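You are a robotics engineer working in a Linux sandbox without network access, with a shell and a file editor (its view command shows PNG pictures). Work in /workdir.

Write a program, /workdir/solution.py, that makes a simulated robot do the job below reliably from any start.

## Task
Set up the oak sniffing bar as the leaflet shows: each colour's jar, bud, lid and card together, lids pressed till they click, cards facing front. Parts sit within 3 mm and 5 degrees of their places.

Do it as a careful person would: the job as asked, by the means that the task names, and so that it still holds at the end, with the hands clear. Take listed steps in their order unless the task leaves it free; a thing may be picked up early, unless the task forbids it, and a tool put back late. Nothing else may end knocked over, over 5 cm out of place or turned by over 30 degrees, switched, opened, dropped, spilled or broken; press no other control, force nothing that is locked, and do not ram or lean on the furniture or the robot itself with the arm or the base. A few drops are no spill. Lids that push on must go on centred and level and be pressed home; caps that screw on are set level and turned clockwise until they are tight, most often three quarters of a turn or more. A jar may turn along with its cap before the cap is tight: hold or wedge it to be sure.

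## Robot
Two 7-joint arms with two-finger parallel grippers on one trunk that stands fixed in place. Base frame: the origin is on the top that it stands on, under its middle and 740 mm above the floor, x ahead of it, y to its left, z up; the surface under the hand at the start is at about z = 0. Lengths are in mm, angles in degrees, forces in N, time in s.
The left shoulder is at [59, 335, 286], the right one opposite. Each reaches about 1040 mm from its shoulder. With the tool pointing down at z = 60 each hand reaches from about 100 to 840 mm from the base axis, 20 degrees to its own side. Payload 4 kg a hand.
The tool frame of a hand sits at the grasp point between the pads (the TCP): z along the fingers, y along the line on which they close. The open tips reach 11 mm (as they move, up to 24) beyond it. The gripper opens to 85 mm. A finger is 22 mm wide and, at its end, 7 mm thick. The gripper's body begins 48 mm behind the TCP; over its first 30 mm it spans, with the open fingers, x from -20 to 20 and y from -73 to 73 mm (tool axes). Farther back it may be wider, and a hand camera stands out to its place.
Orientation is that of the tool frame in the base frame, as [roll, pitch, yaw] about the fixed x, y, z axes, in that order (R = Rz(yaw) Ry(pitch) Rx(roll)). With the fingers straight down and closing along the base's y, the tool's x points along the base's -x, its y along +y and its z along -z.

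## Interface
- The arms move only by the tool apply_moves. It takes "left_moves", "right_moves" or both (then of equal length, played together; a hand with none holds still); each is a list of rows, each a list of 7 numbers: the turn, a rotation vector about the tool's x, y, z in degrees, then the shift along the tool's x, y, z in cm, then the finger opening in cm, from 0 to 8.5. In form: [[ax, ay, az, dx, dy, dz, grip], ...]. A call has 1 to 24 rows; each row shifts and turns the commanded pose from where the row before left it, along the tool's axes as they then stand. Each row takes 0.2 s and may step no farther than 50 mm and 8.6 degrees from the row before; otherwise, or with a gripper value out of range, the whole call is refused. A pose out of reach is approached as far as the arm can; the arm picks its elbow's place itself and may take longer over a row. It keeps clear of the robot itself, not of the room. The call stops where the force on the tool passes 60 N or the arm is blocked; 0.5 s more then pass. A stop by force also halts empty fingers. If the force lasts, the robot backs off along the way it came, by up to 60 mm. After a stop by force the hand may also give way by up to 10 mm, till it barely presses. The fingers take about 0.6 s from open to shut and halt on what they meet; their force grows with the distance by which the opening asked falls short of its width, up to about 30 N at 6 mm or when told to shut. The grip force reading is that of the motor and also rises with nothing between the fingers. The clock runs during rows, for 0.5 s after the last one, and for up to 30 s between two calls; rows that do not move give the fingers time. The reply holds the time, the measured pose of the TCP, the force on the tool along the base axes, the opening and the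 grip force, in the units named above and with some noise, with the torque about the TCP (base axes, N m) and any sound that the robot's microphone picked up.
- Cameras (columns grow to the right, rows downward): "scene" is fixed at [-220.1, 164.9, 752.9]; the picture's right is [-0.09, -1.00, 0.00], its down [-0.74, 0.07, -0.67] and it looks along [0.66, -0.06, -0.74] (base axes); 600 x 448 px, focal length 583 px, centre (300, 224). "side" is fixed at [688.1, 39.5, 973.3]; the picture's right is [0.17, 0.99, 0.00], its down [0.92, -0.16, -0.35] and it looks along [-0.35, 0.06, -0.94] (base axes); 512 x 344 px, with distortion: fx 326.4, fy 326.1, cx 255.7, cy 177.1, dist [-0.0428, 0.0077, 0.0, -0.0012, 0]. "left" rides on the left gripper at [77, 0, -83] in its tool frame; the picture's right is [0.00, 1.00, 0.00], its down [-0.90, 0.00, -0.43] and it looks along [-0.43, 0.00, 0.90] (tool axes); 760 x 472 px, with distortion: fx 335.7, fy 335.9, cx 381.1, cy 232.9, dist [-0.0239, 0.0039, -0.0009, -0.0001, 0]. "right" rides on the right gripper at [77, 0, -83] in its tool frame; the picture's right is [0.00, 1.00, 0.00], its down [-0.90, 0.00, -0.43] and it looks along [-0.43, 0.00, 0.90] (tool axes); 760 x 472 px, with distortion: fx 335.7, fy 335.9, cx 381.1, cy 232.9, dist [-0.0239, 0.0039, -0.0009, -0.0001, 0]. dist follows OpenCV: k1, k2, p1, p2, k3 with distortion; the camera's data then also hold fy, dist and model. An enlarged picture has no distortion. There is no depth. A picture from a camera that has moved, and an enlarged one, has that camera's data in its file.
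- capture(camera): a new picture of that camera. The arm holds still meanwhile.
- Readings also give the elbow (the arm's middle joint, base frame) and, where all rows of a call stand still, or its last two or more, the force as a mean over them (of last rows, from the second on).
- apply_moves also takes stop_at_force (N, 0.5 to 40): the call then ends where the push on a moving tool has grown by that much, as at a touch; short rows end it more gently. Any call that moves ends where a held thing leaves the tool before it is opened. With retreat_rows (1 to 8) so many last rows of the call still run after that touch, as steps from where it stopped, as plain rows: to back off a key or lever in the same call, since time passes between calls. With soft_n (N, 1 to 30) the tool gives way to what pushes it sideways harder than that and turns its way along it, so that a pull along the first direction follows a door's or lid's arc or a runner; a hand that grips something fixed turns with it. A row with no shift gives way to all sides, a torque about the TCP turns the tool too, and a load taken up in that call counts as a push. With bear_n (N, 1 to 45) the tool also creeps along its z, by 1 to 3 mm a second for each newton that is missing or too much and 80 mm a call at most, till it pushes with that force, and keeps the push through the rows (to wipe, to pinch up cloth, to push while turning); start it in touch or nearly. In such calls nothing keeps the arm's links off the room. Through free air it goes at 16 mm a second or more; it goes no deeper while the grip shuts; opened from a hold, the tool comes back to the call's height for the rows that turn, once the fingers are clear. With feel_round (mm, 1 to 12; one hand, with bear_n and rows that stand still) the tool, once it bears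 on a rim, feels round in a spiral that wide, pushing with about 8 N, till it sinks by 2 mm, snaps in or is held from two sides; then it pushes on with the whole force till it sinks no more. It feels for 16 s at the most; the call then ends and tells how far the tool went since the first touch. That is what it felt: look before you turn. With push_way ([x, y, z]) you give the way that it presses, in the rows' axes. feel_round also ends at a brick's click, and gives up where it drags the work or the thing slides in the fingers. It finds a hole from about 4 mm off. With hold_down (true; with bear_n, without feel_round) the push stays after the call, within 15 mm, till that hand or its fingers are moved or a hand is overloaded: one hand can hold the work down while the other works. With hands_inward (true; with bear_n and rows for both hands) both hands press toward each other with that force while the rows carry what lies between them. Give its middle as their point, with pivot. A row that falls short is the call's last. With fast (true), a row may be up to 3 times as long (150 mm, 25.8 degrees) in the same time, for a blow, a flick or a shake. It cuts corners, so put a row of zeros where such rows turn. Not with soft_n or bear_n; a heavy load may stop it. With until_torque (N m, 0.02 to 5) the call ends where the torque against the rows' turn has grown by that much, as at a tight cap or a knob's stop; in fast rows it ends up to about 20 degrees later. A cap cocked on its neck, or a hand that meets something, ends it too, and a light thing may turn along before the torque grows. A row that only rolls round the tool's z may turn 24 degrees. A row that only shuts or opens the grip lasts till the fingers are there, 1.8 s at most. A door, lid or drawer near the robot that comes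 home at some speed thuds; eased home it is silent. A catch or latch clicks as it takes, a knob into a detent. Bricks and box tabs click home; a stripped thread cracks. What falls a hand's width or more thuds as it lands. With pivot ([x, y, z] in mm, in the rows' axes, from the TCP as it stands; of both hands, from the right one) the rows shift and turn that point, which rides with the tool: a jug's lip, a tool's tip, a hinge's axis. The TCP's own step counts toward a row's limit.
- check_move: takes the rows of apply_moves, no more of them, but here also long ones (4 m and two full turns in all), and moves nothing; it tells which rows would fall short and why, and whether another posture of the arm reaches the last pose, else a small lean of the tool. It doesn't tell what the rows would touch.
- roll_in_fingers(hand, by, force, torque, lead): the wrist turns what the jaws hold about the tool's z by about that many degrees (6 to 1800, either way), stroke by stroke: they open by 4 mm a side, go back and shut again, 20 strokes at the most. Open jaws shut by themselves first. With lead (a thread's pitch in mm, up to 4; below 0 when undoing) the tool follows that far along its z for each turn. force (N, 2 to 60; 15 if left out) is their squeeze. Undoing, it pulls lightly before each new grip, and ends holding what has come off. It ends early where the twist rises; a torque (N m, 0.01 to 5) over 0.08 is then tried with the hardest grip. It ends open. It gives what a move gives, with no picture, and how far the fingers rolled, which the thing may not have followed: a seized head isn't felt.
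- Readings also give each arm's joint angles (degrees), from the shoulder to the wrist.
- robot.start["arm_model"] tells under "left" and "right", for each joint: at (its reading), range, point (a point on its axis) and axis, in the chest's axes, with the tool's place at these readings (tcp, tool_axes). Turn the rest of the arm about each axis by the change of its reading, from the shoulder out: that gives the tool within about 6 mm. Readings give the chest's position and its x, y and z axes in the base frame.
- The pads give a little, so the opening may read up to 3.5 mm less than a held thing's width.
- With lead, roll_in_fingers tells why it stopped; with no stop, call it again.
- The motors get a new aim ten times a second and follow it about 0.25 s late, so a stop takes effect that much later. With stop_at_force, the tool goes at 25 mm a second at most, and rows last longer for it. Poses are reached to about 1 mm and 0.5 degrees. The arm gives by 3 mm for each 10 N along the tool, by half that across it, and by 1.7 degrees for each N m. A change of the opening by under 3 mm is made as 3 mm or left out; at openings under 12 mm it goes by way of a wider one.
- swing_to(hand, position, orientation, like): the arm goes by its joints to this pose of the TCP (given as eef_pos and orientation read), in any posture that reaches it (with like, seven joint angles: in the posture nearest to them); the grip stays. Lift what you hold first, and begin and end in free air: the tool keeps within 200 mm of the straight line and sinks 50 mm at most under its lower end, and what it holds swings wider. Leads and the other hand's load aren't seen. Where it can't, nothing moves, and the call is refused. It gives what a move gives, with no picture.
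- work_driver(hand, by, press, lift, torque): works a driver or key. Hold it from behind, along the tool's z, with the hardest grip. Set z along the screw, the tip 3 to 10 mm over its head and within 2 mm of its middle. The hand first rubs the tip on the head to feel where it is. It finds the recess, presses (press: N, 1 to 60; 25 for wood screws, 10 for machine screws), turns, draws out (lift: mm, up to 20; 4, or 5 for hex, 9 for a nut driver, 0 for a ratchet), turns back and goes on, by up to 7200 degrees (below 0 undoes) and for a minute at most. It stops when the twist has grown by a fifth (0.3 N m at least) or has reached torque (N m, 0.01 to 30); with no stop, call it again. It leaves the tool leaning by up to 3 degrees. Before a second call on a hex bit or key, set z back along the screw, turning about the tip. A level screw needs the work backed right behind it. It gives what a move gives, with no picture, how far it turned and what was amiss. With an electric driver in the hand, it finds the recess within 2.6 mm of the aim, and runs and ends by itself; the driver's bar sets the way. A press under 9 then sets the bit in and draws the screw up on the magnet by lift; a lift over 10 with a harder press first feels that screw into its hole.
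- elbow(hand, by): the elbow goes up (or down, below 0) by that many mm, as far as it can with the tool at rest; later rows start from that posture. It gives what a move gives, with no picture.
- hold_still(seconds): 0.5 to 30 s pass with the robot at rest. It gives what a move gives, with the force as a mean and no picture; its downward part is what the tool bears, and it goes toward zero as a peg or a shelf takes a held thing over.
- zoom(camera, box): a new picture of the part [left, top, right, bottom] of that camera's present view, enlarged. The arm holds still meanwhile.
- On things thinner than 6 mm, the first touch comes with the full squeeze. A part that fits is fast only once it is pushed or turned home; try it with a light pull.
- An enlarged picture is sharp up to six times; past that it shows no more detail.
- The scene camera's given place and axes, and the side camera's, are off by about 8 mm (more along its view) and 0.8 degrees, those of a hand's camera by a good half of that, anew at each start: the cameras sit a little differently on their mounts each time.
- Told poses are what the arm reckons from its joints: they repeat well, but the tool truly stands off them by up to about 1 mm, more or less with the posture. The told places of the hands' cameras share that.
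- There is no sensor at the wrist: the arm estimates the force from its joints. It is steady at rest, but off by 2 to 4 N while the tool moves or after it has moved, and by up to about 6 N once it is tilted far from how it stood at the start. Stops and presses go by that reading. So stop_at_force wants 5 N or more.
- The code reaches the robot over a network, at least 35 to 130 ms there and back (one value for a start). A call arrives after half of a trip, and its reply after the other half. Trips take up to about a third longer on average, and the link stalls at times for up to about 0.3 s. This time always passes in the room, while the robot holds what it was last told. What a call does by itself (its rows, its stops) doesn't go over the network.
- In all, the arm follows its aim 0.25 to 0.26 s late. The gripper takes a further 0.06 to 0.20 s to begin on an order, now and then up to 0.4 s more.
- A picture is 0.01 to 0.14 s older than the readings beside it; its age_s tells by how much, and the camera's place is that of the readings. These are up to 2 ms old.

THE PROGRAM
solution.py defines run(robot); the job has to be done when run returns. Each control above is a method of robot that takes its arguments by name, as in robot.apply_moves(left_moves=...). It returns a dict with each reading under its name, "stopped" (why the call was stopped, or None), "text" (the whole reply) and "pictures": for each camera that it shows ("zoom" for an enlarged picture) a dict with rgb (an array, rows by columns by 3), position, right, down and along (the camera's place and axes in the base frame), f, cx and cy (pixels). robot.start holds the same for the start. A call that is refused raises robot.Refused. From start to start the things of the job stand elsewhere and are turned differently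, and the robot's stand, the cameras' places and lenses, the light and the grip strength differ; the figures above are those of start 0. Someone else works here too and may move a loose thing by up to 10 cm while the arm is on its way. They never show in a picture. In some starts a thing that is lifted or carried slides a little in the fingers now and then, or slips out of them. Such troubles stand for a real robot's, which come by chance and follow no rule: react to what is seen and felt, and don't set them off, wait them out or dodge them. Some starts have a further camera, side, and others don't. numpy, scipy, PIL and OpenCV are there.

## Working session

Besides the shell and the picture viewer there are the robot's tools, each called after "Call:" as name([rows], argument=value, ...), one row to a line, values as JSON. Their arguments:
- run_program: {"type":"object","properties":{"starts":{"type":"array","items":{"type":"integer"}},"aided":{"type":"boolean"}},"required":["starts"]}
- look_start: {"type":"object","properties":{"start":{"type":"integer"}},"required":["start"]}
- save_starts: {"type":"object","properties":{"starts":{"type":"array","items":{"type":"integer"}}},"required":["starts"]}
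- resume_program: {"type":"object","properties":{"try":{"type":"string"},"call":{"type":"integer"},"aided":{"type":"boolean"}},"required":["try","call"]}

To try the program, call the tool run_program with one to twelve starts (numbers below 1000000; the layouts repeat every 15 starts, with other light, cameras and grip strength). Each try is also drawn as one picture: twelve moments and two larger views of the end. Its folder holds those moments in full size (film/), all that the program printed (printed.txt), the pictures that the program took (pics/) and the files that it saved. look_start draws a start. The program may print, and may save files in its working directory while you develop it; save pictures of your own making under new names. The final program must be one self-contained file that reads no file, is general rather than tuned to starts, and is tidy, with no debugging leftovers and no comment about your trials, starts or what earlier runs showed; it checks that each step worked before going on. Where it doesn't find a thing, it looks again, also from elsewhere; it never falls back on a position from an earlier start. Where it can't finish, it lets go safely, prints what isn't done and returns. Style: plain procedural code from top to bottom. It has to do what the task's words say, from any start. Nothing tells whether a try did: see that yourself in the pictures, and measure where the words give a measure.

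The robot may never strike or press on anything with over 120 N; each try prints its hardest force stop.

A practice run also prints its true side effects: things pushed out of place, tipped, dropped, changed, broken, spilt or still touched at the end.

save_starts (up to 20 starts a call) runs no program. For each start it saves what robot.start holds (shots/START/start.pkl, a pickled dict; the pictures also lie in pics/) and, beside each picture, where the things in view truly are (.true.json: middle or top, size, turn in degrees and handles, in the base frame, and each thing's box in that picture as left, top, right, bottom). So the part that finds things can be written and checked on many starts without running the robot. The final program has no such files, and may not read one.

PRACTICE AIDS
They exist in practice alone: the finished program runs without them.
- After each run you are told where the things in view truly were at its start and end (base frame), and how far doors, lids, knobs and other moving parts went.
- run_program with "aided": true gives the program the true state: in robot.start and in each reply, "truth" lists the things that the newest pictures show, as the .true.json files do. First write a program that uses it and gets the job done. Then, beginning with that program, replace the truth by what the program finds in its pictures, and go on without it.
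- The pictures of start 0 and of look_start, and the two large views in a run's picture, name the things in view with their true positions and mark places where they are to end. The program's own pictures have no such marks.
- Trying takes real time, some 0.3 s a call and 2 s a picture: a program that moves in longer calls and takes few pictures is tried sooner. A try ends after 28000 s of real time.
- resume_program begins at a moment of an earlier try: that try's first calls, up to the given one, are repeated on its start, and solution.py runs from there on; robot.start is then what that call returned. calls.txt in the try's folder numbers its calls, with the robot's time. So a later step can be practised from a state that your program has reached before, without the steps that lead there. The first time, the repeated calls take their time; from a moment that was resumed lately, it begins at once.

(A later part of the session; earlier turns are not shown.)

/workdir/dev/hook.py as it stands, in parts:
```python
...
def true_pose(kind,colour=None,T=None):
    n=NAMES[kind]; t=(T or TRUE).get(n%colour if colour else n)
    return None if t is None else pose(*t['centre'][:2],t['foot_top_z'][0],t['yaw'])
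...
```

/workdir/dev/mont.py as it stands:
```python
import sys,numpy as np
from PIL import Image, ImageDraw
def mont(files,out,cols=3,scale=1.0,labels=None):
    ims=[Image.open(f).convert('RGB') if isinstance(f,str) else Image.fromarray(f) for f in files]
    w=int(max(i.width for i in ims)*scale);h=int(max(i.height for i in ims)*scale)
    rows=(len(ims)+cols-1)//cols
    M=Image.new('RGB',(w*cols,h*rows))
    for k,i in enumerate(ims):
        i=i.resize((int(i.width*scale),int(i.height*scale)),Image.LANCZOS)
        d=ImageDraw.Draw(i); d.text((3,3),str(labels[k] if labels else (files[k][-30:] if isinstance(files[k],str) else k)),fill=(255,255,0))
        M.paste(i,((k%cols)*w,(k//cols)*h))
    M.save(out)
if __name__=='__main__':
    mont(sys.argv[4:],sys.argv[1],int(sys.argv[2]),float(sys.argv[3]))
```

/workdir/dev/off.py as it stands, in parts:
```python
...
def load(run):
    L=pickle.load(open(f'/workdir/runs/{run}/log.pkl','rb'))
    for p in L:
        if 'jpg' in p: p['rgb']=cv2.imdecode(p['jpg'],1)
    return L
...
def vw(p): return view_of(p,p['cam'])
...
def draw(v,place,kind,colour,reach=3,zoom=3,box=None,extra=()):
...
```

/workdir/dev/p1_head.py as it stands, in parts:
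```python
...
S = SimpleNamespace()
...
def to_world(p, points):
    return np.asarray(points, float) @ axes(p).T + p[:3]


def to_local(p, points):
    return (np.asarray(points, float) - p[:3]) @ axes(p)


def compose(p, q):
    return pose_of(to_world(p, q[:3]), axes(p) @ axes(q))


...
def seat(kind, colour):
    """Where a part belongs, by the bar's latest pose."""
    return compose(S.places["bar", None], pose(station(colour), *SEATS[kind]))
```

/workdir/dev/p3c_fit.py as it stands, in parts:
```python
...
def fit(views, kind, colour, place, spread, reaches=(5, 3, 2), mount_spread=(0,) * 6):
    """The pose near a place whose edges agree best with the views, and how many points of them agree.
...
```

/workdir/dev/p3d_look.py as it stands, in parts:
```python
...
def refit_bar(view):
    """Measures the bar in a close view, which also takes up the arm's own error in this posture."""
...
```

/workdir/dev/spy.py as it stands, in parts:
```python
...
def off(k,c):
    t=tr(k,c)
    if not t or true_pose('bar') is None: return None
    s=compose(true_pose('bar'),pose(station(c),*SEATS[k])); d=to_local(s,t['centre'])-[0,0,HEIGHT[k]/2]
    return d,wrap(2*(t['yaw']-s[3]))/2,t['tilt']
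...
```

```bash
cd /workdir; cat dev/p4*.py; cat dev/hook.py dev/spy.py dev/off.py dev/mk.sh
```

```text
# ---------------------------------------------------------------- taking a part

def tips_below(opening, pitch):
    """How far the lowest corner of the fingertips lies below the TCP."""
    return finger_reach(opening) * np.cos(np.radians(pitch)) + 11 * abs(np.sin(np.radians(pitch)))


def grasps(kind, place):
    """Hand poses that hold a thing standing at this place."""
    turns = range(0, 360, 15) if kind in ROUND else (0, 180)
    tips = [pose(0, 0, max(TIP_HEIGHT[kind], 2.5 + 11 * abs(np.sin(np.radians(pitch)))), turn, pitch)
            for pitch in (0, 10, 20, 30, -10) for turn in turns]
    return [compose(compose(place, tip), pose(0, 0, finger_reach(WIDTH[kind]))) for tip in tips]


def holds(hand, kind):
    """Whether the fingers bear on a part; a bud is held too lightly for that to be felt on the way."""
    return kind == "bud" or abs(reading(hand, "finger_gap") - WIDTH[kind]) < 3 and reading(hand, "finger_force") > 0.3


def check_hold(hand):
    if not holds(hand, S.load[hand][0]):
        raise Trouble("it has slipped out of the fingers")


def reach_for(kind, colour):
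    """Brings an open hand right over a part, and follows it if it was moved; tells the hand and its pose for the grip."""
    part = kind, colour
    ignore = [(kind, other) for other in COLOURS] if kind == "card" else [part]
    for _ in range(5):
        place = S.places[part]
        hands = [hand for hand in usable_hands() if polar(hand, seat(*part))[0] > 255]
        hand, goal = approach(grasps(kind, place), OPEN[kind], 90, ignore, hands)
        grasp = compose(inverse(goal), place)
        for _ in range(2):
            S.places[part] = spot(look(hand), kind, colour)
            if np.linalg.norm((S.places[part] - place)[:3]) > 12 or abs(wrap(S.places[part][3] - place[3])) > 20:
                break
            goal = compose(S.places[part], inverse(grasp))
            settle(hand, raised(goal, HEIGHT[kind] - TIP_HEIGHT[kind] + 16))
        else:
            return hand, goal
    raise Trouble("it does not stay in its place")


def feel_ground(hand, goal):
    """Lowers the open fingers on both sides of a bud until they touch; tells the height of what it lies on."""
    lower(hand, goal[2] - 14, 6, 3)
    ground = hand_pose(hand)[2] - tips_below(S.opening[hand], goal[4])
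    return ground + TRAY_FLOOR - TRAY_RIM if abs(ground - TRAY_RIM) < 2 else ground


def pinch(hand, ground):
    """Lines a bud up without squeezing it, then takes it by its sloping shoulders, a little tighter each time."""
    goal = hand_pose(hand)
    shift(hand, raised(goal, 4.5), 4)
    set_opening(hand, 28, 24.8, 27.2, 24, 27.2, 23.2, 26.4, 22.4, 26)
    goal[2] = ground + BUD_SHOULDER - abs(goal[4]) / 12 + tips_below(WIDTH["bud"], goal[4])
    settle(hand, goal, across=1, up=0.3)
    for opening in np.arange(13.25, 9.4, -0.125):
        set_opening(hand, opening + 3.2, opening)
        if reading(hand, "finger_force") > 1.15:
            return
    raise Trouble("the grip missed")


def fetch(kind, colour):
    """Picks a part up; tells with which hand."""
    hand, goal = reach_for(kind, colour)
    place = S.places[kind, colour]
    if kind == "bud":
        ground = feel_ground(hand, goal)
        if ground > place[2] + 7:
            raise Trouble("the fingers met something")
        if abs(ground - place[2]) > 2:
            place[2] = ground
            lift(hand, 30)
            hand, goal = reach_for(kind, colour)
            place, ground = S.places[kind, colour], feel_ground(hand, goal)
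        place[2] = ground
        pinch(hand, ground)
    else:
        if lower(hand, goal[2], 8) > 3:
            raise Trouble("the fingers met something")
        set_opening(hand, 0)
        if not holds(hand, kind):
            raise Trouble("the grip missed")
    grasp = compose(inverse(hand_pose(hand)), place)
    if kind == "bud":
        grasp[1], grasp[3] = 0, 180 * round(grasp[3] / 180)
    S.origin, S.load[hand] = S.places.pop((kind, colour)), (kind, grasp)
    lift(hand, 40)
    check_hold(hand)
    return hand


# ---------------------------------------------------------------- setting a part in

def aim(hand, kind, colour, height):
    """Brings the held part to so much above its seat, by pictures that show both; tells the hand's pose at the seat."""
    for _ in range(5):
        check_hold(hand)
        view = look(hand)
        refit_bar(view)
        if kind != "bud":
            refit_load(view, colour)
        now, target = compose(hand_pose(hand), S.load[hand][1]), seat(kind, colour)
        if kind in ROUND:
            target[3] = now[3]
        elif kind == "bud":
            target[3] += 180 * round(wrap(now[3] - target[3]) / 180)
        goal = compose(target, inverse(S.load[hand][1]))
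        error = raised(target, height) - now
        if np.hypot(*error[:2]) < 0.6 and abs(error[2]) < 3 and abs(wrap(error[3])) < 0.5:
            break
        settle(hand, raised(goal, height), S.load[hand][1][:3], 0.4)
    return goal


def insert(hand, kind, colour):
    """Carries the held part to its seat and lowers it in, a bud to just above the floor; tells the hand's pose there."""
    turns = range(0, 360, 15) if kind in ROUND else (0, 180) if kind == "bud" else (0,)
    options = [compose(seat(kind, colour) + pose(0, 0, 0, turn), inverse(S.load[hand][1])) for turn in turns]
    approach(options, WIDTH[kind], ENTRY[kind] + 45, [(other, colour) for other in SEATS], [hand])
    for _ in range(5):
        goal = aim(hand, kind, colour, ENTRY[kind] + 8)
        if lower(hand, goal[2] + (3 if kind == "bud" else -4), 8, 3) < 7:
            check_hold(hand)
            return raised(goal, 1.1 if kind == "bud" else hand_pose(hand)[2] - goal[2])
        lift(hand, 10)
    raise Trouble("it does not go in")


def let_go_of_bud(hand, grip):
    """The jar leaves the fingers little room to open, so they narrow again once they are off the bud."""
    settle(hand, grip, across=0.7, up=0.4)
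    set_opening(hand, S.opening[hand] + 3.2)
    lift(hand, 3.5)
    set_opening(hand, S.opening[hand] - 3.2)


def let_go_of_card(hand, colour, grip, back):
    """Rests a card against the back of its slot with a slight lean, and eases the grip before it opens."""
    slot = seat("card", colour)
    leaning = compose(compose(slot, pose(0, back, 0, 0, 0, -1)), compose(inverse(slot), grip))
    shift(hand, raised(leaning, 3), 3)
    shift(hand, leaning, 1.5)
    set_opening(hand, 1.9)
    shift(hand, raised(leaning, -0.6), 1.5)
    set_opening(hand, 30)
    S.upright.clear()


def put(hand, kind, colour):
    grip = insert(hand, kind, colour)
    S.load[hand], S.places[kind, colour] = None, seat(kind, colour)
    if kind == "card":
        let_go_of_card(hand, colour, grip, 0.4)
    elif kind == "bud":
        let_go_of_bud(hand, grip)
    else:
        set_opening(hand, OPEN[kind])
    lift(hand, 60)


def straighten(colour):
    """Looks at a card in its slot from the front, and stands it up anew for as long as it tips over."""
    hand, grip = approach(grasps("card", seat("card", colour)), 30, 45, [("card", colour)])
    grasp = compose(inverse(grip), seat("card", colour))
    for back in (0.8, 0, 0.4) * 5:
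        shift(hand, compose(compose(seat("card", colour), pose(0, -18, 40)), inverse(grasp)))
        view = look(hand)
        refit_bar(view)
        if stands_upright(view, colour):
            return S.upright.add(colour)
        grip = compose(seat("card", colour), inverse(grasp))
        settle(hand, raised(grip, 35))
        if lower(hand, grip[2], 8) > 3:
            raise Trouble("the fingers met something")
        set_opening(hand, 0)
        if not holds(hand, "card"):
            S.done.remove(("card", colour))
            raise Trouble("it is not in its slot")
        let_go_of_card(hand, colour, raised(grip, hand_pose(hand)[2] - grip[2]), back)
        lift(hand, 40)
    raise Trouble("it does not stay upright")


def sits(view, kind, colour):
    """Tells whether a jar or a lid is in the middle of its seat."""
    place = measure(view, kind, colour, seat(kind, colour), 12)
    if place is None:
        raise Trouble("it is not seen in its seat")
    S.places[kind, colour] = place
    return np.hypot(*to_local(seat(kind, colour), place[:3])[:2]) < 2.3


def press(colour):
    """Presses a lid down with both fingertips, harder each time, until it clicks."""
    options = [seat("lid", colour) + pose(0, 0, 16 + finger_reach(38), turn) for turn in range(0, 360, 15)]
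    hand, goal = approach(options, 38, 30, [(other, colour) for other in SEATS])
    refit_bar(look(hand))
    goal[:2] = seat("lid", colour)[:2]
    settle(hand, raised(goal, 8))
    if 1 < lower(hand, goal[2] - 3, 6, 2) < 6.5:
        for force in (15, 25, 35, 45):
            if S.clicks == 0:
                play(hand, [[0, 0, 0, 0, 0, 0, 3.8]] * 5, bear_n=force)
    lift(hand, 50)
    if S.clicks == 0:
        raise Trouble("it does not click")


# ---------------------------------------------------------------- the job

def set_up(kind, colour):
    """Brings a part from where it is into its seat, and checks it there."""
    if (kind, colour) not in S.places:
        return find_again(kind, colour)
    hand = fetch(kind, colour)
    S.clicks = 0
    put(hand, kind, colour)
    view = look(hand)
    refit_bar(view)
    if kind == "bud" and not holds_bud(view, colour):
        raise Trouble("it is not seen in its jar")
    if kind in ROUND and not sits(view, kind, colour):
        return
    if kind == "lid":
        press(colour)
    del S.places[kind, colour]
    S.done.add((kind, colour))
    if kind == "card":
        straighten(colour)


def free_hand():
    """Sets down what the hand still holds, if it can where it was taken from, opens the fingers and rises."""
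    hand = S.active
    if S.load[hand] and holds(hand, S.load[hand][0]):
        kind, grasp = S.load[hand]
        goal = compose(S.origin, inverse(grasp))
        with suppress(Trouble):
            approach([goal], WIDTH[kind], 40, [("holder", None), *[("card", colour) for colour in COLOURS]], [hand])
            settle(hand, raised(goal, 25))
        lower(hand, goal[2] + 3 * (kind == "bud"), 6, 3)
    if S.opening[hand] < 12 or S.load[hand]:
        set_opening(hand, min(reading(hand, "finger_gap") + 18, 85))
    S.load[hand] = None
    lift(hand, 60)


def attempt(step, *arguments):
    """Takes a step; after a trouble it frees the hand. Tells whether the step went through."""
    try:
        step(*arguments)
        return True
    except Trouble as trouble:
        note(step.__name__, *arguments, trouble)
        S.trouble = str(trouble)
    try:
        free_hand()
    except Trouble as trouble:
        note("free", trouble)
    return False


def due(kind, colour):
    """Whether a part is still to be set up and what it rests in or covers is there."""
    needs = {"bud": "jar", "lid": "bud"}
    return (kind, colour) not in S.done and (kind not in needs or (needs[kind], colour) in S.done)


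def run(robot):
    S.robot, S.readings, S.active, S.clicks, S.trouble = robot, robot.start, "right", 0, None
    S.opening, S.load, S.mount = dict.fromkeys(SIDE, 85), dict.fromkeys(SIDE), dict.fromkeys(SIDE, pose())
    S.places, S.done, S.upright = {}, set(), set()
    if attempt(survey) or attempt(survey):
        for kind in SEATS:
            for colour in np.repeat(COLOURS, 5).tolist() * 2:
                if due(kind, colour) and not attempt(set_up, kind, colour):
                    S.places.pop((kind, colour), None)
        for colour in COLOURS * 5:
            if ("card", colour) in S.done and colour not in S.upright:
                attempt(straighten, colour)
    attempt(park, S.active)
    for kind in SEATS:
        for colour in COLOURS:
            if (kind, colour) not in S.done or kind == "card" and colour not in S.upright:
                print(f"Not done: the {colour} {kind} (last trouble: {S.trouble})")


import pickle, time, inspect
np.set_printoptions(suppress=True,precision=2,linewidth=200)
LOG=[]; CALLS=[]; TRUE={}; COUNT={}
_command=command
def command(name,**a):
    r=_command(name,**a); COUNT[name]=COUNT.get(name,0)+1; COUNT['n']=COUNT.get('n',0)+1
    for t in r.get('truth') or []: TRUE[t['name']]=t
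    if name in('capture','zoom'):
        p=dict(r['pictures'][a['camera'] if name=='capture' else 'zoom']); h=a['camera']
        p.update(cam=h,tag=getattr(S,'tag',''),zoom=name=='zoom',truth=dict(TRUE),n=COUNT['n'],mount=getattr(S,'mount',{}).get(h),places=dict(S.places),done=set(S.done))
        if h in SIDE: p.update(hand=hand_pose(h),gap=reading(h,'finger_gap'),load=S.load[h])
        p['jpg']=cv2.imencode('.jpg',p.pop('rgb'),[cv2.IMWRITE_JPEG_QUALITY,97,cv2.IMWRITE_JPEG_SAMPLING_FACTOR,cv2.IMWRITE_JPEG_SAMPLING_FACTOR_444])[1]
        LOG.append(p)
    h=getattr(S,'active','right'); R=S.readings
    CALLS.append('%d %s %s %s gap %.1f/%.1f ask %.1f F%s q%s %s %s %s'%(COUNT['n'],'<'.join(f.function for f in inspect.stack(0)[2:6]),h[0],hand_pose(h).round(1),reading(h,'finger_gap'),reading(h,'finger_force'),S.opening[h],reading(h,'ft_force'),[int(q) for q in reading(h,'joint angles')],(r.get('stopped') or '')[:60],r.get('heard') or '',r['text'][:150].replace('\n',' ') if name=='check_move' else ''))
    if name=='check_move': S.why=r['text']
    elif r.get('stopped') and ('stop_at_force' not in a or 'left the' in r['stopped']) and (any(S.load.values()) or 'left the' not in r['stopped']): print('  !! stopped',COUNT['n'],r['stopped'][:70])
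    if r.get('heard') not in(None,'snap'): print('  heard',COUNT['n'],r['heard'])
    return r
NAMES={'jar':'%s sniffing jar','bud':'%s bud','lid':'%s lens lid','card':'%s name card','bar':'oak jar bar','holder':'card holder','leaflet':'leaflet'}
def true_pose(kind,colour=None,T=None):
    n=NAMES[kind]; t=(T or TRUE).get(n%colour if colour else n)
    return None if t is None else pose(*t['centre'][:2],t['foot_top_z'][0],t['yaw'])
def save_log(): pickle.dump(LOG,open('log.pkl','wb')); open('trace.txt','w').write('\n'.join(CALLS))


import inspect
OUT=[]
def say(*a): OUT.append(' '.join(str(x) for x in a))
def note(*a): print('TROUBLE',COUNT['n'],*a); say('TROUBLE',COUNT['n'],*a)
def tr(k,c): return TRUE.get(NAMES[k]%c if c else NAMES[k])
def off(k,c):
    t=tr(k,c)
    if not t or true_pose('bar') is None: return None
    s=compose(true_pose('bar'),pose(station(c),*SEATS[k])); d=to_local(s,t['centre'])-[0,0,HEIGHT[k]/2]
    return d,wrap(2*(t['yaw']-s[3]))/2,t['tilt']
def fmt(o): return '?' if o is None else '%.0f,%.0f,%.0f y%d t%d'%(*o[0],o[1],o[2])
LAST={}
def watch():
    for n,t in TRUE.items():
        o=LAST.get(n)
        if o and (np.linalg.norm(np.subtract(o['centre'],t['centre']))>3.5 or abs(wrap(o['yaw']-t['yaw']))>6) and n!=getattr(S,'cur',''):
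            print('  MOVED',COUNT['n'],n,'by %.0f'%np.linalg.norm(np.subtract(o['centre'],t['centre'])),'z%d t%d'%(t['centre'][2],t['tilt']))
        LAST[n]=t
_look=look
def look(hand):
    S.tag=inspect.stack()[1].function; v=_look(hand); watch(); return v
_survey=survey
def survey():
    _survey()
    for (k,c),p in S.places.items():
        t=true_pose(k,c)
        if t is not None and (np.linalg.norm((p-t)[:2])>9 or k in('bar','card') and abs(wrap(p[3]-t[3]))>5): print('  survey',k,c,(p-t)[:4].round(0))
    say('survey pictures',COUNT['capture'])
_unwind=unwind
def unwind(hand):
    if inspect.stack()[1].function!='survey': print('  unwind',COUNT['n'],inspect.stack()[2].function,hand)
    _unwind(hand)
_pinch=pinch
def pinch(hand,g):
    try: _pinch(hand,g)
    finally: S.info='g%.1f a%.1f f%.1f p%d'%(g,S.opening[hand],reading(hand,'finger_force'),hand_pose(hand)[4])
_fetch=fetch
def fetch(k,c):
    S.info=''; S.cur=''; h=_fetch(k,c); S.cur=NAMES[k]%c; say('fetched',k,c,h,COUNT['n']); return h
_lower=lower
def lower(hand,z,force,step=4):
    r=_lower(hand,z,force,step)
    if inspect.stack()[1].function=='insert':
        say('entry',COUNT['n'],S.load[hand][0],round(r,1))
        if S.load[hand][0]=='bud': S.info+=' f%.1f'%reading(hand,'finger_force')
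        if r>=7: print('  blocked',COUNT['n'],S.load[hand][0],round(r,1))
    return r
_sits=sits
def sits(v,k,c):
    r=None
    try:
        r=_sits(v,k,c); return r
    finally:
        o=off(k,c)
        if not r or o and abs(o[0]).max()>2.3: print(k,c[0],fmt(o),COUNT['n'],'' if r else 'REDO')
_holds_bud=holds_bud
def holds_bud(v,c):
    r=_holds_bud(v,c); print('bud',c[0],fmt(off('bud',c)),S.info,'' if r else 'NOT SEEN'); return r
_su=stands_upright
CARDS=[]
def stands_upright(v,c):
    r=_su(v,c); o=off('card',c); p,n=S.dbg2; who=inspect.stack()[1].function
    say('card',c,who,COUNT['n'],r,'lean %.2f yaw %.1f n %d'%(-p[5],wrap(p[3]-seat('card',c)[3]),n),fmt(o))
    CARDS.append(c[0]+'%.1f '%-p[5] if r else c[0])
    if o and r!=(o[2]<3): print('  CARD?',OUT[-1])
    return r
_run=run
def run(robot):
    for t in robot.start.get('truth',[]): TRUE[t['name']]=t
    try: _run(robot)
    finally:
        save_log(); open('said.txt','w').write('\n'.join(OUT)); print(''.join(CARDS)); print(COUNT['n'],S.readings['clock'])
import sys,glob,pickle; sys.path.insert(0,'/workdir/dev')
from mont import mont
src=''.join(open(f).read() for f in sorted(glob.glob('/workdir/dev/p[1-4]*.py')))+open('/workdir/dev/hook.py').read()
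exec(compile(src,'src','exec'))
def load(run):
    L=pickle.load(open(f'/workdir/runs/{run}/log.pkl','rb'))
    for p in L:
        if 'jpg' in p: p['rgb']=cv2.imdecode(p['jpg'],1)
    return L
RUNS=['020_start11','020_start13']+['021_start%d'%s for s in(0,3,8,12,28,29)]
RUNS2=['022_start1','022_start2']+['029_start%d'%s for s in(4,5,9,10,16,17)]
S.mount={h:pose() for h in SIDE}
def vw(p): return view_of(p,p['cam'])
def u8(v): return np.clip(v.soft*150,0,255).astype(np.uint8)
def draw(v,place,kind,colour,reach=3,zoom=3,box=None,extra=()):
    im=cv2.resize(u8(v),None,fx=zoom,fy=zoom,interpolation=cv2.INTER_CUBIC)
    allp=[]
    for e in edges(kind,colour,to_local(place,camera(v)[:3])):
        uv=(project(v,to_world(place,e[0]))+.5)*zoom-.5; allp.append(uv)
        for q in uv.clip(-9999,9999): cv2.circle(im,tuple(int(round(x)) for x in q),1,(0,255,255),-1)
    pts,seen,nrm,w=trace(v,place,kind,colour,reach)
    for q in (seen+.5)*zoom-.5: cv2.circle(im,tuple(int(round(x)) for x in q),1,(255,0,0),-1)
    if box:
        c=np.vstack(allp); c=((c.min(0)+c.max(0))/2); 
        im=cv2.getRectSubPix(im,(box[0]*zoom,box[1]*zoom),tuple(float(x) for x in c))
    return im
import os
def items(L):
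    for i,p in enumerate(L):
        if p['tag']=='fetch':
            H=p['hand']; best=None
            k,c=min([k for k in p['places'] if k[1] and k not in p['done']],key=lambda k:np.linalg.norm(to_local(H,p['places'][k][:3])[:2]))
            yield p,k,c
def calib(run,L=None):
    f=f'/workdir/runs/{run}/mount.pkl'
    S.places={}; S.done=set()
    if os.path.exists(f): S.mount=pickle.load(open(f,'rb')); return
    S.mount={h:pose() for h in SIDE}
    for h in SIDE:
        C=[p for p in L if p['tag'].startswith('cal') and p['cam']==h]
        V=[vw(p) for p in C]
        b=locate(V[0],'bar',None,0)[1]
        T=true_pose('bar',T=C[0]['truth']); ys=3
        if len(V)==5: b[3]=T[3]; ys=0
        b,n=fit(V[:2],'bar',None,b,(10,10,0,ys,0,0),(20,14,10,6,4),(5,5,5,.5,.5,.5))
        b,n=fit(V,'bar',None,b,(10,10,0,ys,0,0),(20,14,10,6,4,2),(5,5,5,.5,.5,.5))
    pickle.dump(S.mount,open(f,'wb'))
cd /workdir; cat dev/p[1-4]*.py dev/hook.py dev/spy.py > solution.py; python -c "import solution"
```

```bash
cd /workdir; ls runs | tail -30; for d in runs/062_*; do echo == $d; grep -c '^card' $d/said.txt; done; grep '^card' runs/062_start17/said.txt | head -50; grep -n -E '^(49[0-9]|5[0-6][0-9]) ' runs/062_start16/trace.txt | cut -c1-190
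```

```text
043_start3
044_start3
045_start3
046_start3
047_start3
048_start3
049_start3
050_start3
051_start3
052_start3
053_start3
054_start3
055_start3
056_start0
057_start0
057_start12
057_start3
057_start7
058_start7
059_start0
060_start3
061_start12
062_start15
062_start16
062_start17
062_start19
062_start20
062_start21
062_start22
062_start27
== runs/062_start15
24
== runs/062_start16
3
== runs/062_start17
17
== runs/062_start19
42
== runs/062_start20
97
== runs/062_start21
136
== runs/062_start22
45
== runs/062_start27
32
card green straighten 417 True lean 1.25 yaw 0.3 n 102 1,2,0 y0 t1
card orange straighten 448 True lean 1.07 yaw 0.1 n 107 1,1,0 y0 t1
card purple straighten 476 True lean 1.30 yaw 0.1 n 104 1,0,0 y0 t1
card green straighten 480 False lean -4.17 yaw -0.5 n 49 1,2,0 y0 t1
card green straighten 491 False lean 4.61 yaw 0.4 n 105 -0,5,-0 y0 t5
card green straighten 504 False lean -3.83 yaw -0.9 n 45 -0,2,0 y0 t2
card green straighten 517 False lean 4.58 yaw 0.3 n 105 1,4,-0 y0 t5
card green straighten 532 False lean -1.90 yaw -1.2 n 50 1,2,0 y0 t2
card green straighten 543 False lean -4.54 yaw 0.1 n 127 1,-3,-0 y0 t5
card green straighten 554 False lean 1.20 yaw -3.4 n 78 1,2,0 y0 t1
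card green straighten 569 False lean 4.57 yaw 0.4 n 107 1,4,-0 y0 t5
card green straighten 581 False lean 4.56 yaw 0.3 n 107 1,4,-0 y0 t5
card green straighten 592 False lean -1.26 yaw -2.3 n 47 1,2,0 y0 t2
card green straighten 605 False lean 4.61 yaw 0.5 n 105 1,4,-0 y0 t5
card green straighten 616 True lean 1.25 yaw 0.1 n 104 1,1,0 y-1 t1
card orange straighten 620 True lean 1.09 yaw 0.2 n 111 1,1,0 y0 t1
card purple straighten 624 True lean 1.40 yaw 0.2 n 104 1,1,0 y0 t1
490:490 shift<settle<aim<insert r [446.3 -11.1 145.6 -19.7   0.4   0.2] gap 2.8/32.5 ask 0.0 F[-0.2, -2.1, 0.6] q[6, 50, -61, 87, 45, 69, 84]   
491:491 shift<settle<aim<insert r [446.2 -11.  145.9 -19.7   0.4   0.2] gap 2.8/32.4 ask 0.0 F[0.0, -2.1, 0.4] q[6, 50, -61, 87, 45, 69, 84]   
492:492 shift<settle<aim<insert r [444.9 -10.  144.5 -19.2   0.5  -0.5] gap 2.8/32.4 ask 0.0 F[-0.2, -1.9, 1.1] q[7, 50, -61, 87, 45, 70, 85]   
493:493 shift<settle<aim<insert r [446.  -11.4 145.6 -19.7   0.4   0.2] gap 2.8/32.9 ask 0.0 F[-1.1, -2.1, 1.5] q[6, 50, -61, 87, 45, 69, 84]   
494:494 shift<settle<aim<insert r [445.9 -11.2 145.5 -19.7   0.4   0.2] gap 2.8/32.5 ask 0.0 F[-0.9, -2.0, 1.4] q[6, 50, -61, 87, 45, 69, 84]   
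495:495 look<aim<insert<put r [445.9 -11.2 145.5 -19.7   0.4   0.2] gap 2.8/32.5 ask 0.0 F[-0.9, -2.0, 1.4] q[6, 50, -61, 87, 45, 69, 84]   
496:496 shift<settle<aim<insert r [446.8  -9.8 143.8 -19.2   0.8  -0.1] gap 2.8/32.7 ask 0.0 F[0.5, -1.9, 2.5] q[6, 50, -61, 87, 45, 70, 85]   
497:497 shift<settle<aim<insert r [446.1 -11.1 143.4 -19.2   0.8  -0.1] gap 2.8/32.3 ask 0.0 F[0.1, -1.8, 2.2] q[6, 50, -61, 87, 45, 70, 85]   
498:498 shift<settle<aim<insert r [447.2 -10.8 143.4 -18.7   0.8  -0.1] gap 2.8/32.6 ask 0.0 F[-1.3, -2.8, 1.3] q[6, 50, -61, 87, 45, 70, 86]   
499:499 look<aim<insert<put r [447.2 -10.8 143.4 -18.7   0.8  -0.1] gap 2.8/32.6 ask 0.0 F[-1.3, -2.8, 1.3] q[6, 50, -61, 87, 45, 70, 86]   
500:500 shift<lower<lower<insert r [446.2 -10.2 128.1 -18.8   0.4   0. ] gap 2.8/32.5 ask 0.0 F[-0.3, -2.9, 2.9] q[7, 51, -60, 88, 46, 67, 84] stopped in row 8 (right hand): the force on the
501:501 shift<lift<insert<put r [446.4 -10.3 137.6 -18.7   0.5  -0. ] gap 2.8/32.8 ask 0.0 F[-0.4, -2.5, 0.5] q[7, 51, -60, 88, 46, 69, 85]   
502:502 look<aim<insert<put r [446.4 -10.3 137.6 -18.7   0.5  -0. ] gap 2.8/32.8 ask 0.0 F[-0.4, -2.5, 0.5] q[7, 51, -60, 88, 46, 69, 85]   
503:503 shift<settle<aim<insert r [447.1 -10.1 143.4 -18.8   0.7   0. ] gap 2.8/32.2 ask 0.0 F[-0.9, -3.1, 0.9] q[6, 50, -61, 87, 45, 69, 86]   
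504:504 shift<settle<aim<insert r [446.3 -10.9 143.5 -18.8   0.8  -0.1] gap 2.8/32.6 ask 0.0 F[-0.7, -3.2, 1.0] q[6, 50, -61, 87, 45, 69, 86]   
505:505 shift<settle<aim<insert r [447.3 -10.2 144.1 -18.7   1.1   0.3] gap 2.8/32.7 ask 0.0 F[-0.6, -3.7, 1.3] q[6, 50, -61, 87, 45, 69, 86]   
506:506 shift<settle<aim<insert r [446.4 -10.8 142.6 -19.2   0.7   0.6] gap 2.8/32.6 ask 0.0 F[-0.8, -2.9, 1.3] q[6, 50, -61, 88, 45, 68, 85]   
507:507 shift<settle<aim<insert r [447.4 -10.3 143.9 -18.7   0.9  -0. ] gap 2.8/32.9 ask 0.0 F[-0.3, -3.0, 1.0] q[6, 50, -61, 87, 45, 70, 86]   
508:508 look<aim<insert<put r [447.4 -10.3 143.9 -18.7   0.9  -0. ] gap 2.8/32.9 ask 0.0 F[-0.3, -3.0, 1.0] q[6, 50, -61, 87, 45, 70, 86]   
509:509 shift<lower<lower<insert r [446.8 -10.  128.2 -18.8   0.7  -0.2] gap 2.8/32.6 ask 0.0 F[-1.5, -1.6, 2.0] q[7, 51, -59, 88, 46, 68, 85] stopped in row 9 (right hand): the force on the
510:510 shift<lift<insert<put r [446.5 -10.5 138.  -18.8   0.6  -0.2] gap 2.8/32.6 ask 0.0 F[-0.1, -1.3, 1.0] q[7, 50, -60, 87, 45, 69, 85]   
511:511 look<aim<insert<put r [446.5 -10.5 138.  -18.8   0.6  -0.2] gap 2.8/32.6 ask 0.0 F[-0.1, -1.3, 1.0] q[7, 50, -60, 87, 45, 69, 85]   
512:512 shift<settle<aim<insert r [448.  -10.1 142.  -18.8   0.9   0.2] gap 2.8/32.3 ask 0.0 F[-0.3, -2.3, 1.1] q[6, 50, -60, 87, 45, 69, 86]   
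513:513 shift<settle<aim<insert r [447.1 -11.  142.  -18.8   1.   -0.5] gap 2.8/32.2 ask 0.0 F[-1.2, -2.4, 0.8] q[7, 50, -60, 86, 44, 70, 86]   
514:514 shift<settle<aim<insert r [447.1 -11.1 142.  -19.3   0.9   0.2] gap 2.8/32.8 ask 0.0 F[-1.3, -2.0, 1.0] q[6, 50, -60, 87, 45, 69, 85]   
515:515 look<aim<insert<put r [447.1 -11.1 142.  -19.3   0.9   0.2] gap 2.8/32.8 ask 0.0 F[-1.3, -2.0, 1.0] q[6, 50, -60, 87, 45, 69, 85]   
516:516 shift<lower<lower<insert r [447.1 -10.3 128.4 -19.3   0.8   0.1] gap 2.8/32.6 ask 0.0 F[-2.0, -1.3, 0.3] q[7, 51, -59, 88, 45, 67, 85] stopped in row 8 (right hand): the force on the
517:517 shift<lift<insert<put r [446.6 -10.4 138.2 -19.3   0.9   0.2] gap 2.8/32.4 ask 0.0 F[-1.5, -1.1, -0.3] q[7, 50, -60, 87, 45, 68, 85]   
518:518 look<aim<insert<put r [446.6 -10.4 138.2 -19.3   0.9   0.2] gap 2.8/32.4 ask 0.0 F[-1.5, -1.1, -0.3] q[7, 50, -60, 87, 45, 68, 85]   
519:519 shift<settle<aim<insert r [448.4 -10.2 142.8 -18.8   0.9   0.2] gap 2.8/32.3 ask 0.0 F[-1.2, -1.4, 0.3] q[6, 50, -60, 87, 44, 69, 86]   
520:520 shift<settle<aim<insert r [447.  -11.1 142.1 -18.8   0.9   0.1] gap 2.8/32.6 ask 0.0 F[-1.1, -0.7, 1.0] q[6, 50, -60, 87, 44, 69, 86]   
521:521 shift<settle<aim<insert r [447.  -11.  142.1 -18.8   0.9   0.2] gap 2.8/32.9 ask 0.0 F[-1.1, -0.7, 1.2] q[6, 50, -60, 87, 44, 69, 86]   
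522:522 shift<settle<aim<insert r [447.8  -9.5 143.  -18.8   0.9   0.2] gap 2.8/32.4 ask 0.0 F[-1.6, -1.1, 0.8] q[7, 50, -60, 87, 44, 69, 86]   
523:523 shift<settle<aim<insert r [447.1 -11.3 141.5 -19.3   0.9   0.1] gap 2.8/32.7 ask 0.0 F[-1.0, -1.7, 0.9] q[6, 50, -60, 87, 44, 69, 86]   
524:524 look<aim<insert<put r [447.1 -11.3 141.5 -19.3   0.9   0.1] gap 2.8/32.7 ask 0.0 F[-1.0, -1.7, 0.9] q[6, 50, -60, 87, 44, 69, 86]   
525:525 shift<lower<lower<insert r [446.8 -10.1 128.1 -19.2   0.7  -0. ] gap 2.8/32.3 ask 0.0 F[-1.7, -2.3, 1.0] q[7, 51, -59, 88, 45, 67, 85] stopped in row 8 (right hand): the force on the
526:526 shift<lift<insert<put r [446.3 -11.  137.9 -19.3   0.7   0.1] gap 2.8/32.5 ask 0.0 F[-1.2, -1.1, 0.0] q[7, 50, -59, 88, 44, 68, 85]   
527:527 look<aim<insert<put r [446.3 -11.  137.9 -19.3   0.7   0.1] gap 2.8/32.5 ask 0.0 F[-1.2, -1.1, 0.0] q[7, 50, -59, 88, 44, 68, 85]   
528:528 shift<settle<aim<insert r [447.7 -11.2 142.4 -18.7   0.7   0.1] gap 2.8/32.8 ask 0.0 F[-0.9, -1.5, 0.7] q[7, 50, -60, 87, 44, 69, 86]   
529:529 shift<settle<aim<insert r [447.6  -9.5 143.3 -18.7   1.1  -0.2] gap 2.8/32.7 ask 0.0 F[-0.7, -1.2, 0.2] q[7, 50, -60, 86, 44, 69, 87]   
530:530 shift<settle<aim<insert r [446.8 -11.3 141.9 -19.2   1.1  -0.2] gap 2.8/32.4 ask 0.0 F[-0.3, -0.8, 0.8] q[7, 50, -59, 87, 44, 69, 86]   
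531:531 shift<settle<aim<insert r [447.3 -10.2 142.6 -19.2   0.7   0.1] gap 2.8/32.6 ask 0.0 F[-0.6, -0.9, 0.5] q[7, 50, -59, 87, 44, 69, 86]   
532:532 shift<settle<aim<insert r [447.4 -10.4 142.5 -18.7   1.    0.5] gap 2.8/32.5 ask 0.0 F[-0.6, -0.6, 0.5] q[6, 50, -60, 87, 44, 68, 86]   
533:533 look<aim<insert<put r [447.4 -10.4 142.5 -18.7   1.    0.5] gap 2.8/32.5 ask 0.0 F[-0.6, -0.6, 0.5] q[6, 50, -60, 87, 44, 68, 86]   
534:534 shift<settle<aim<insert r [447.8 -11.  140.8 -18.8   1.1  -0.2] gap 2.8/32.6 ask 0.0 F[-0.6, -1.1, 1.0] q[7, 50, -59, 87, 44, 69, 87]   
535:535 shift<settle<aim<insert r [447.8 -10.9 140.7 -18.7   1.1  -0.2] gap 2.8/32.5 ask 0.0 F[-0.5, -1.0, 0.7] q[7, 50, -59, 87, 44, 69, 87]   
536:536 shift<settle<aim<insert r [447.7 -10.9 140.5 -19.2   1.1  -0.2] gap 2.8/32.8 ask 0.0 F[-0.7, -1.1, 0.9] q[7, 50, -59, 87, 44, 69, 86]   
537:537 shift<settle<aim<insert r [449.  -10.9 142.2 -19.2   1.4   0.2] gap 2.8/32.7 ask 0.0 F[-1.0, -1.6, 0.9] q[6, 50, -60, 87, 44, 69, 86]   
538:538 shift<settle<aim<insert r [446.8 -11.  140.  -18.7   0.6   0.1] gap 2.8/32.1 ask 0.0 F[-0.7, -2.0, 0.3] q[7, 50, -59, 87, 44, 68, 86]   
539:539 look<aim<insert<put r [446.8 -11.  140.  -18.7   0.6   0.1] gap 2.8/32.1 ask 0.0 F[-0.7, -2.0, 0.3] q[7, 50, -59, 87, 44, 68, 86]   
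540:540 shift<lower<lower<insert r [446.6 -10.2 128.3 -18.8   0.5  -0. ] gap 2.8/32.7 ask 0.0 F[-1.9, -2.0, 1.1] q[7, 51, -58, 88, 45, 67, 85] stopped in row 8 (right hand): the force on the
541:541 shift<lift<insert<put r [447.2 -11.1 138.4 -18.7   0.9  -0. ] gap 2.8/32.2 ask 0.0 F[-0.5, -2.4, 0.4] q[7, 50, -59, 87, 44, 68, 86]   
542:542 approach<free_hand<attempt<run r [447.2 -11.1 138.4 -18.7   0.9  -0. ] gap 2.8/32.2 ask 0.0 F[-0.5, -2.4, 0.4] q[7, 50, -59, 87, 44, 68, 86]   every row is in reach
543:543 follow<approach<free_hand<attempt r [ 507.1 -248.4  152.4  -74.3    1.1    0.2] gap 2.8/32.4 ask 0.0 F[-1.5, -2.8, 0.3] q[-22, 39, -51, 97, 33, 59, 66]   
544:544 shift<settle<free_hand<attempt r [ 507.2 -248.2  139.3  -74.5    0.8    0.1] gap 2.8/32.4 ask 0.0 F[-0.2, -1.6, 3.9] q[-21, 40, -49, 98, 34, 58, 64]   
545:545 shift<lower<lower<free_hand r [ 507.3 -248.3  139.2  -74.6    0.6    0. ] gap 2.8/32.3 ask 0.0 F[0.0, -1.8, 1.5] q[-21, 40, -49, 98, 34, 58, 64] stopped in row 3 (right hand): the fo
546:546 set_opening<free_hand<attempt<run r [ 507.2 -248.2  139.1  -74.5    0.5   -0. ] gap 20.8/0.0 ask 20.8 F[-0.3, -1.7, 0.5] q[-20, 40, -49, 98, 34, 58, 64]   
547:547 shift<lift<free_hand<attempt r [ 507.4 -249.   199.1  -74.5    0.6   -0. ] gap 20.8/0.0 ask 20.8 F[-0.3, -1.1, -0.2] q[-22, 35, -52, 93, 30, 66, 68]   
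548:548 approach<look_down<find_again<set_up r [ 507.4 -249.   199.1  -74.5    0.6   -0. ] gap 20.8/0.0 ask 85.0 F[-0.3, -1.1, -0.2] q[-22, 35, -52, 93, 30, 66, 68]   every row is in reach
549:549 follow<approach<look_down<find_again r [ 507.2 -249.3  256.5  126.5   -0.1   -0.3] gap 85.2/0.0 ask 85.0 F[-1.8, -1.0, 1.2] q[0, 22, -13, 87, 5, 69, -68]   
550:550 follow<approach<look_down<find_again r [ 506.9 -249.2  258.5  120.    -0.2   -0.2] gap 85.2/0.1 ask 85.0 F[-1.5, -0.2, -0.1] q[1, 22, -12, 87, 4, 70, -74]   
551:551 look<look_down<find_again<set_up r [ 506.9 -249.2  258.5  120.    -0.2   -0.2] gap 85.2/0.1 ask 85.0 F[-1.5, -0.2, -0.1] q[1, 22, -12, 87, 4, 70, -74]   
552:552 travel<look_round<find_again<set_up r [ 506.9 -249.2  258.5  120.    -0.2   -0.2] gap 85.2/0.1 ask 85.0 F[-1.5, -0.2, -0.1] q[1, 22, -12, 87, 4, 70, -74]   every row is in reach
553:553 follow<travel<look_round<find_again r [ 260.4 -168.8  431.  -170.3   -0.2    0. ] gap 85.2/0.0 ask 85.0 F[-0.8, -2.3, 1.3] q[7, -7, -25, 89, -3, 97, -23]   
554:554 look<look_round<find_again<set_up r [ 260.4 -168.8  431.  -170.3   -0.2    0. ] gap 85.2/0.0 ask 85.0 F[-0.8, -2.3, 1.3] q[7, -7, -25, 89, -3, 97, -23]   
555:555 travel<look_round<find_again<set_up r [ 260.4 -168.8  431.  -170.3   -0.2    0. ] gap 85.2/0.0 ask 85.0 F[-0.8, -2.3, 1.3] q[7, -7, -25, 89, -3, 97, -23]   every row is in reach
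556:556 follow<travel<look_round<find_again r [ 443.3 -169.9  431.6   -6.7   -0.1    0.3] gap 85.2/0.1 ask 85.0 F[-0.3, -2.5, 1.2] q[0, 16, -33, 66, 9, 99, 142]   
557:557 follow<travel<look_round<find_again r [ 450.  -170.   431.8   -0.1    0.2    0.2] gap 85.2/0.1 ask 85.0 F[-0.1, -2.4, 1.8] q[0, 18, -34, 64, 10, 99, 148]   
558:558 look<look_round<find_again<set_up r [ 450.  -170.   431.8   -0.1    0.2    0.2] gap 85.2/0.1 ask 85.0 F[-0.1, -2.4, 1.8] q[0, 18, -34, 64, 10, 99, 148]   
559:559 park<use<travel<look_round r [ 450.  -170.   431.8   -0.1    0.2    0.2] gap 85.2/0.1 ask 85.0 F[-0.1, -2.4, 1.8] q[0, 18, -34, 64, 10, 99, 148]   every row is in reach
560:560 follow<park<use<travel r [ 283.  -492.9  445.6  178.5    0.3    0. ] gap 85.2/0.0 ask 85.0 F[-1.9, -2.2, 1.1] q[-34, -4, 1, 85, 0, 98, 34]   
561:561 follow<park<use<travel r [ 231.6 -590.8  450.   123.2    0.1   -0.2] gap 85.2/0.0 ask 85.0 F[-1.1, -2.2, 2.1] q[-44, 0, 12, 80, 0, 99, 0]   
562:562 travel<look_round<find_again<set_up l [ 230.2  589.8  450.5 -123.1    0.     0. ] gap 85.2/0.0 ask 85.0 F[-0.3, 0.6, 2.0] q[52, -28, 67, 81, 27, 108, -35]   every row is in reach
563:563 follow<travel<look_round<find_again l [259.7 170.1 429.6 170.    0.2  -0.1] gap 85.2/0.0 ask 85.0 F[-1.4, 1.0, -1.0] q[62, -8, 19, 91, 3, 96, -33]   
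564:564 look<look_round<find_again<set_up l [259.7 170.1 429.6 170.    0.2  -0.1] gap 85.2/0.0 ask 85.0 F[-1.4, 1.0, -1.0] q[62, -8, 19, 91, 3, 96, -33]   
565:565 travel<look_round<find_again<set_up l [259.7 170.1 429.6 170.    0.2  -0.1] gap 85.2/0.0 ask 85.0 F[-1.4, 1.0, -1.0] q[62, -8, 19, 91, 3, 96, -33]   every row is in reach
566:566 follow<travel<look_round<find_again l [442.2 169.7 429.7   7.    0.5  -0.2] gap 85.2/0.1 ask 85.0 F[-3.1, 2.7, -0.4] q[45, 15, 33, 68, -8, 99, 158]   
567:567 follow<travel<look_round<find_again l [449.8 170.1 429.4   0.1   0.2  -0.1] gap 85.2/0.0 ask 85.0 F[-0.6, 1.4, 0.6] q[43, 16, 32, 66, -8, 99, 165]   
568:568 look<look_round<find_again<set_up l [449.8 170.1 429.4   0.1   0.2  -0.1] gap 85.2/0.0 ask 85.0 F[-0.6, 1.4, 0.6] q[43, 16, 32, 66, -8, 99, 165]   
569:569 park<use<approach<look_down l [449.8 170.1 429.4   0.1   0.2  -0.1] gap 85.2/0.0 ask 85.0 F[-0.6, 1.4, 0.6] q[43, 16, 32, 66, -8, 99, 165]   every row is in reach
```

```bash
cd /workdir; cat > dev/t4.py <<'E'
exec(open('dev/off.py').read())
L=load('062_start16')
ims=[]
for p in L:
    if 485<=p['n']<=540 and p['tag']=='aim':
        S.mount[p['cam']]=p['mount']; S.places=dict(p['places']); S.done=set(p['done']); S.load={p['cam']:p['load']}
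        v=vw(p); T=p['truth']
        refit_bar(v)
        b=S.places['bar',None]; tb=true_pose('bar',T=T)
        pl=compose(p['hand'],p['load'][1])
        t=T['purple name card']
        print(p['n'],'bar-true',(b-tb).round(2),'card est centre',to_world(pl,(0,0,57.5)).round(1),pl[3:].round(1),'true',t['centre'],t['yaw'],t['tilt'],t['foot_top_z'])
        pl2,n=fit([v],'card','purple',pl,(2, 0.5, 3, 0.5, 0.5, 0.5), (16, 8, 4, 3, 2))
        print('   refit',to_local(pl,pl2[:3]).round(2),(pl2-pl)[3:].round(2),n,'foot in slot',to_local(seat('card','purple'),pl2[:3]).round(2), 'grasp',p['load'][1].round(1))
        if len(ims)<2: ims.append(draw(v,pl2,'card','purple',3,2))
cv2.imwrite('dev/m1.png',cv2.cvtColor(ims[-1],cv2.COLOR_RGB2BGR))
E
python dev/t4.py
```

```text
486 bar-true [ 0.46 -0.33 -0.13  0.5  -0.13 -0.06] card est centre [444.6 -10.7 127.5] [-19.5   0.2  -0.1] true [445.0, -12.0, 128.0] -19.0 0 [70.0, 185.0]
   refit [ 1.1  -0.91 -1.11] [ 0.34 -0.21  0.02] 131 foot in slot [ 0.67 -1.09 53.85] grasp [  -0.4    0.2 -112.9   -0.3    0.1   -0. ]
489 bar-true [-0.04 -0.63 -0.51  0.5  -0.08 -0.03] card est centre [444.8 -10.7  91.3] [-19.7   0.1  -0.2] true [445.0, -10.0, 92.0] -20.0 0 [35.0, 150.0]
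   refit [-0.96 -0.08  2.36] [ 0.11 -0.41 -0.02] 120 foot in slot [-0.82  0.19 21.56] grasp [   0.7   -0.7 -114.     0.    -0.1    0. ]
495 bar-true [ 0.42 -0.2  -0.28  0.5  -0.06  0.02] card est centre [444.6 -11.4  91.4] [-19.6  -0.1   0.2] true [446.0, -11.0, 90.0] -20.0 1 [32.0, 148.0]
   refit [-0.08  0.16  1.7 ] [-0.62 -0.18  0.02] 118 foot in slot [ 0.03 -0.4  20.74] grasp [  -0.2   -0.8 -111.6    0.1   -0.5   -0. ]
499 bar-true [ 0.33 -0.24 -0.31  0.51 -0.08  0.04] card est centre [445.3 -10.9  91.1] [-19.2   0.1  -0.1] true [446.0, -11.0, 88.0] -19.0 1 [30.0, 146.0]
   refit [-0.37 -0.27  0.62] [-0.08 -0.13  0.01] 119 foot in slot [ 0.08 -0.42 19.33] grasp [  -0.3   -0.6 -109.9   -0.5   -0.7    0. ]
502 bar-true [ 0.41 -0.47 -0.48  0.52 -0.13  0.04] card est centre [444.1 -10.5  86. ] [-19.3  -0.4   0. ] true [446.0, -11.0, 82.0] -19.0 1 [25.0, 140.0]
   refit [ 0.64 -0.34 -0.64] [-0.02 -0.03 -0.11] 111 foot in slot [ 0.19 -0.19 13.08] grasp [  -0.8   -0.9 -109.1   -0.6   -0.9    0. ]
508 bar-true [-0.13 -0.25 -0.27  0.53 -0.05  0.1 ] card est centre [445.2 -10.8  91.8] [-19.3  -0.   -0.1] true [446.0, -10.0, 88.0] -19.0 1 [30.0, 147.0]
   refit [-0.89  0.21  0.65] [-0.05  0.02  0.04] 121 foot in slot [ 0.01  0.32 20.07] grasp [  -0.2   -1.3 -109.6   -0.6   -0.9   -0.1]
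511 bar-true [ 0.34 -0.01 -0.17  0.52 -0.05 -0.07] card est centre [443.8 -10.8  86.6] [-19.5  -0.3  -0.2] true [446.0, -11.0, 83.0] -19.0 1 [25.0, 141.0]
   refit [0.3  0.44 0.64] [ 0.13 -0.05  0.05] 120 foot in slot [-0.29 -0.56 14.83] grasp [  -1.1   -1.  -109.    -0.7   -0.9   -0. ]
515 bar-true [ 0.35 -0.35 -0.01  0.49 -0.06 -0.05] card est centre [444.6 -10.7  91.4] [-19.8  -0.1   0.2] true [447.0, -11.0, 87.0] -19.0 1 [29.0, 145.0]
   refit [ 0.19 -0.49 -0.23] [-0.04  0.02 -0.02] 120 foot in slot [-0.07 -0.26 18.58] grasp [  -0.8   -0.6 -108.2   -0.5   -1.     0. ]
518 bar-true [ 0.24 -0.4  -0.18  0.51 -0.11  0.02] card est centre [444.1 -10.5  87.3] [-19.9  -0.    0.2] true [446.0, -10.0, 83.0] -19.0 1 [25.0, 141.0]
   refit [-0.07 -0.3  -0.06] [-0.04 -0.06 -0.14] 120 foot in slot [-0.74  0.05 14.76] grasp [  -0.6   -1.1 -108.4   -0.6   -0.9   -0. ]
524 bar-true [ 0.24 -0.07 -0.15  0.51 -0.04 -0.04] card est centre [444.4 -11.5  90.6] [-19.9  -0.1  -0.1] true [446.0, -11.0, 86.0] -19.0 1 [28.0, 145.0]
   refit [-0.38  0.69  0.11] [0.01 0.04 0.21] 119 foot in slot [-0.27 -0.46 18.33] grasp [  -0.7   -1.4 -108.4   -0.6   -1.    -0.1]
527 bar-true [ 0.38 -0.6   0.    0.53 -0.1  -0.03] card est centre [443.6 -10.7  87.1] [-19.9  -0.3   0.2] true [446.0, -11.0, 83.0] -19.0 1 [25.0, 141.0]
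   refit [ 0.78 -0.55 -0.12] [ 0.04 -0.06 -0.07] 122 foot in slot [-0.24 -0.56 14.37] grasp [  -1.1   -0.6 -108.3   -0.6   -1.     0.1]
533 bar-true [ 0.14 -0.19 -0.17  0.5  -0.03 -0.03] card est centre [445.  -10.4  91.7] [-19.2  -0.    0.5] true [447.0, -10.0, 87.0] -19.0 1 [29.0, 145.0]
   refit [-0.84  0.44  1.24] [-0.09 -0.14 -0.02] 120 foot in slot [-0.53  1.26 20.56] grasp [  -0.3   -1.2 -108.3   -0.5   -1.    -0. ]
539 bar-true [ 0.36 -0.89 -0.11  0.5  -0.09 -0.04] card est centre [443.9 -10.7  90.4] [-19.3  -0.6   0.1] true [446.0, -11.0, 85.0] -19.0 1 [27.0, 143.0]
   refit [ 0.35 -0.55 -0.85] [0.08 0.22 0.  ] 120 foot in slot [-0.2  -0.21 17.05] grasp [  -1.2   -0.8 -107.1   -0.6   -1.2   -0. ]
```

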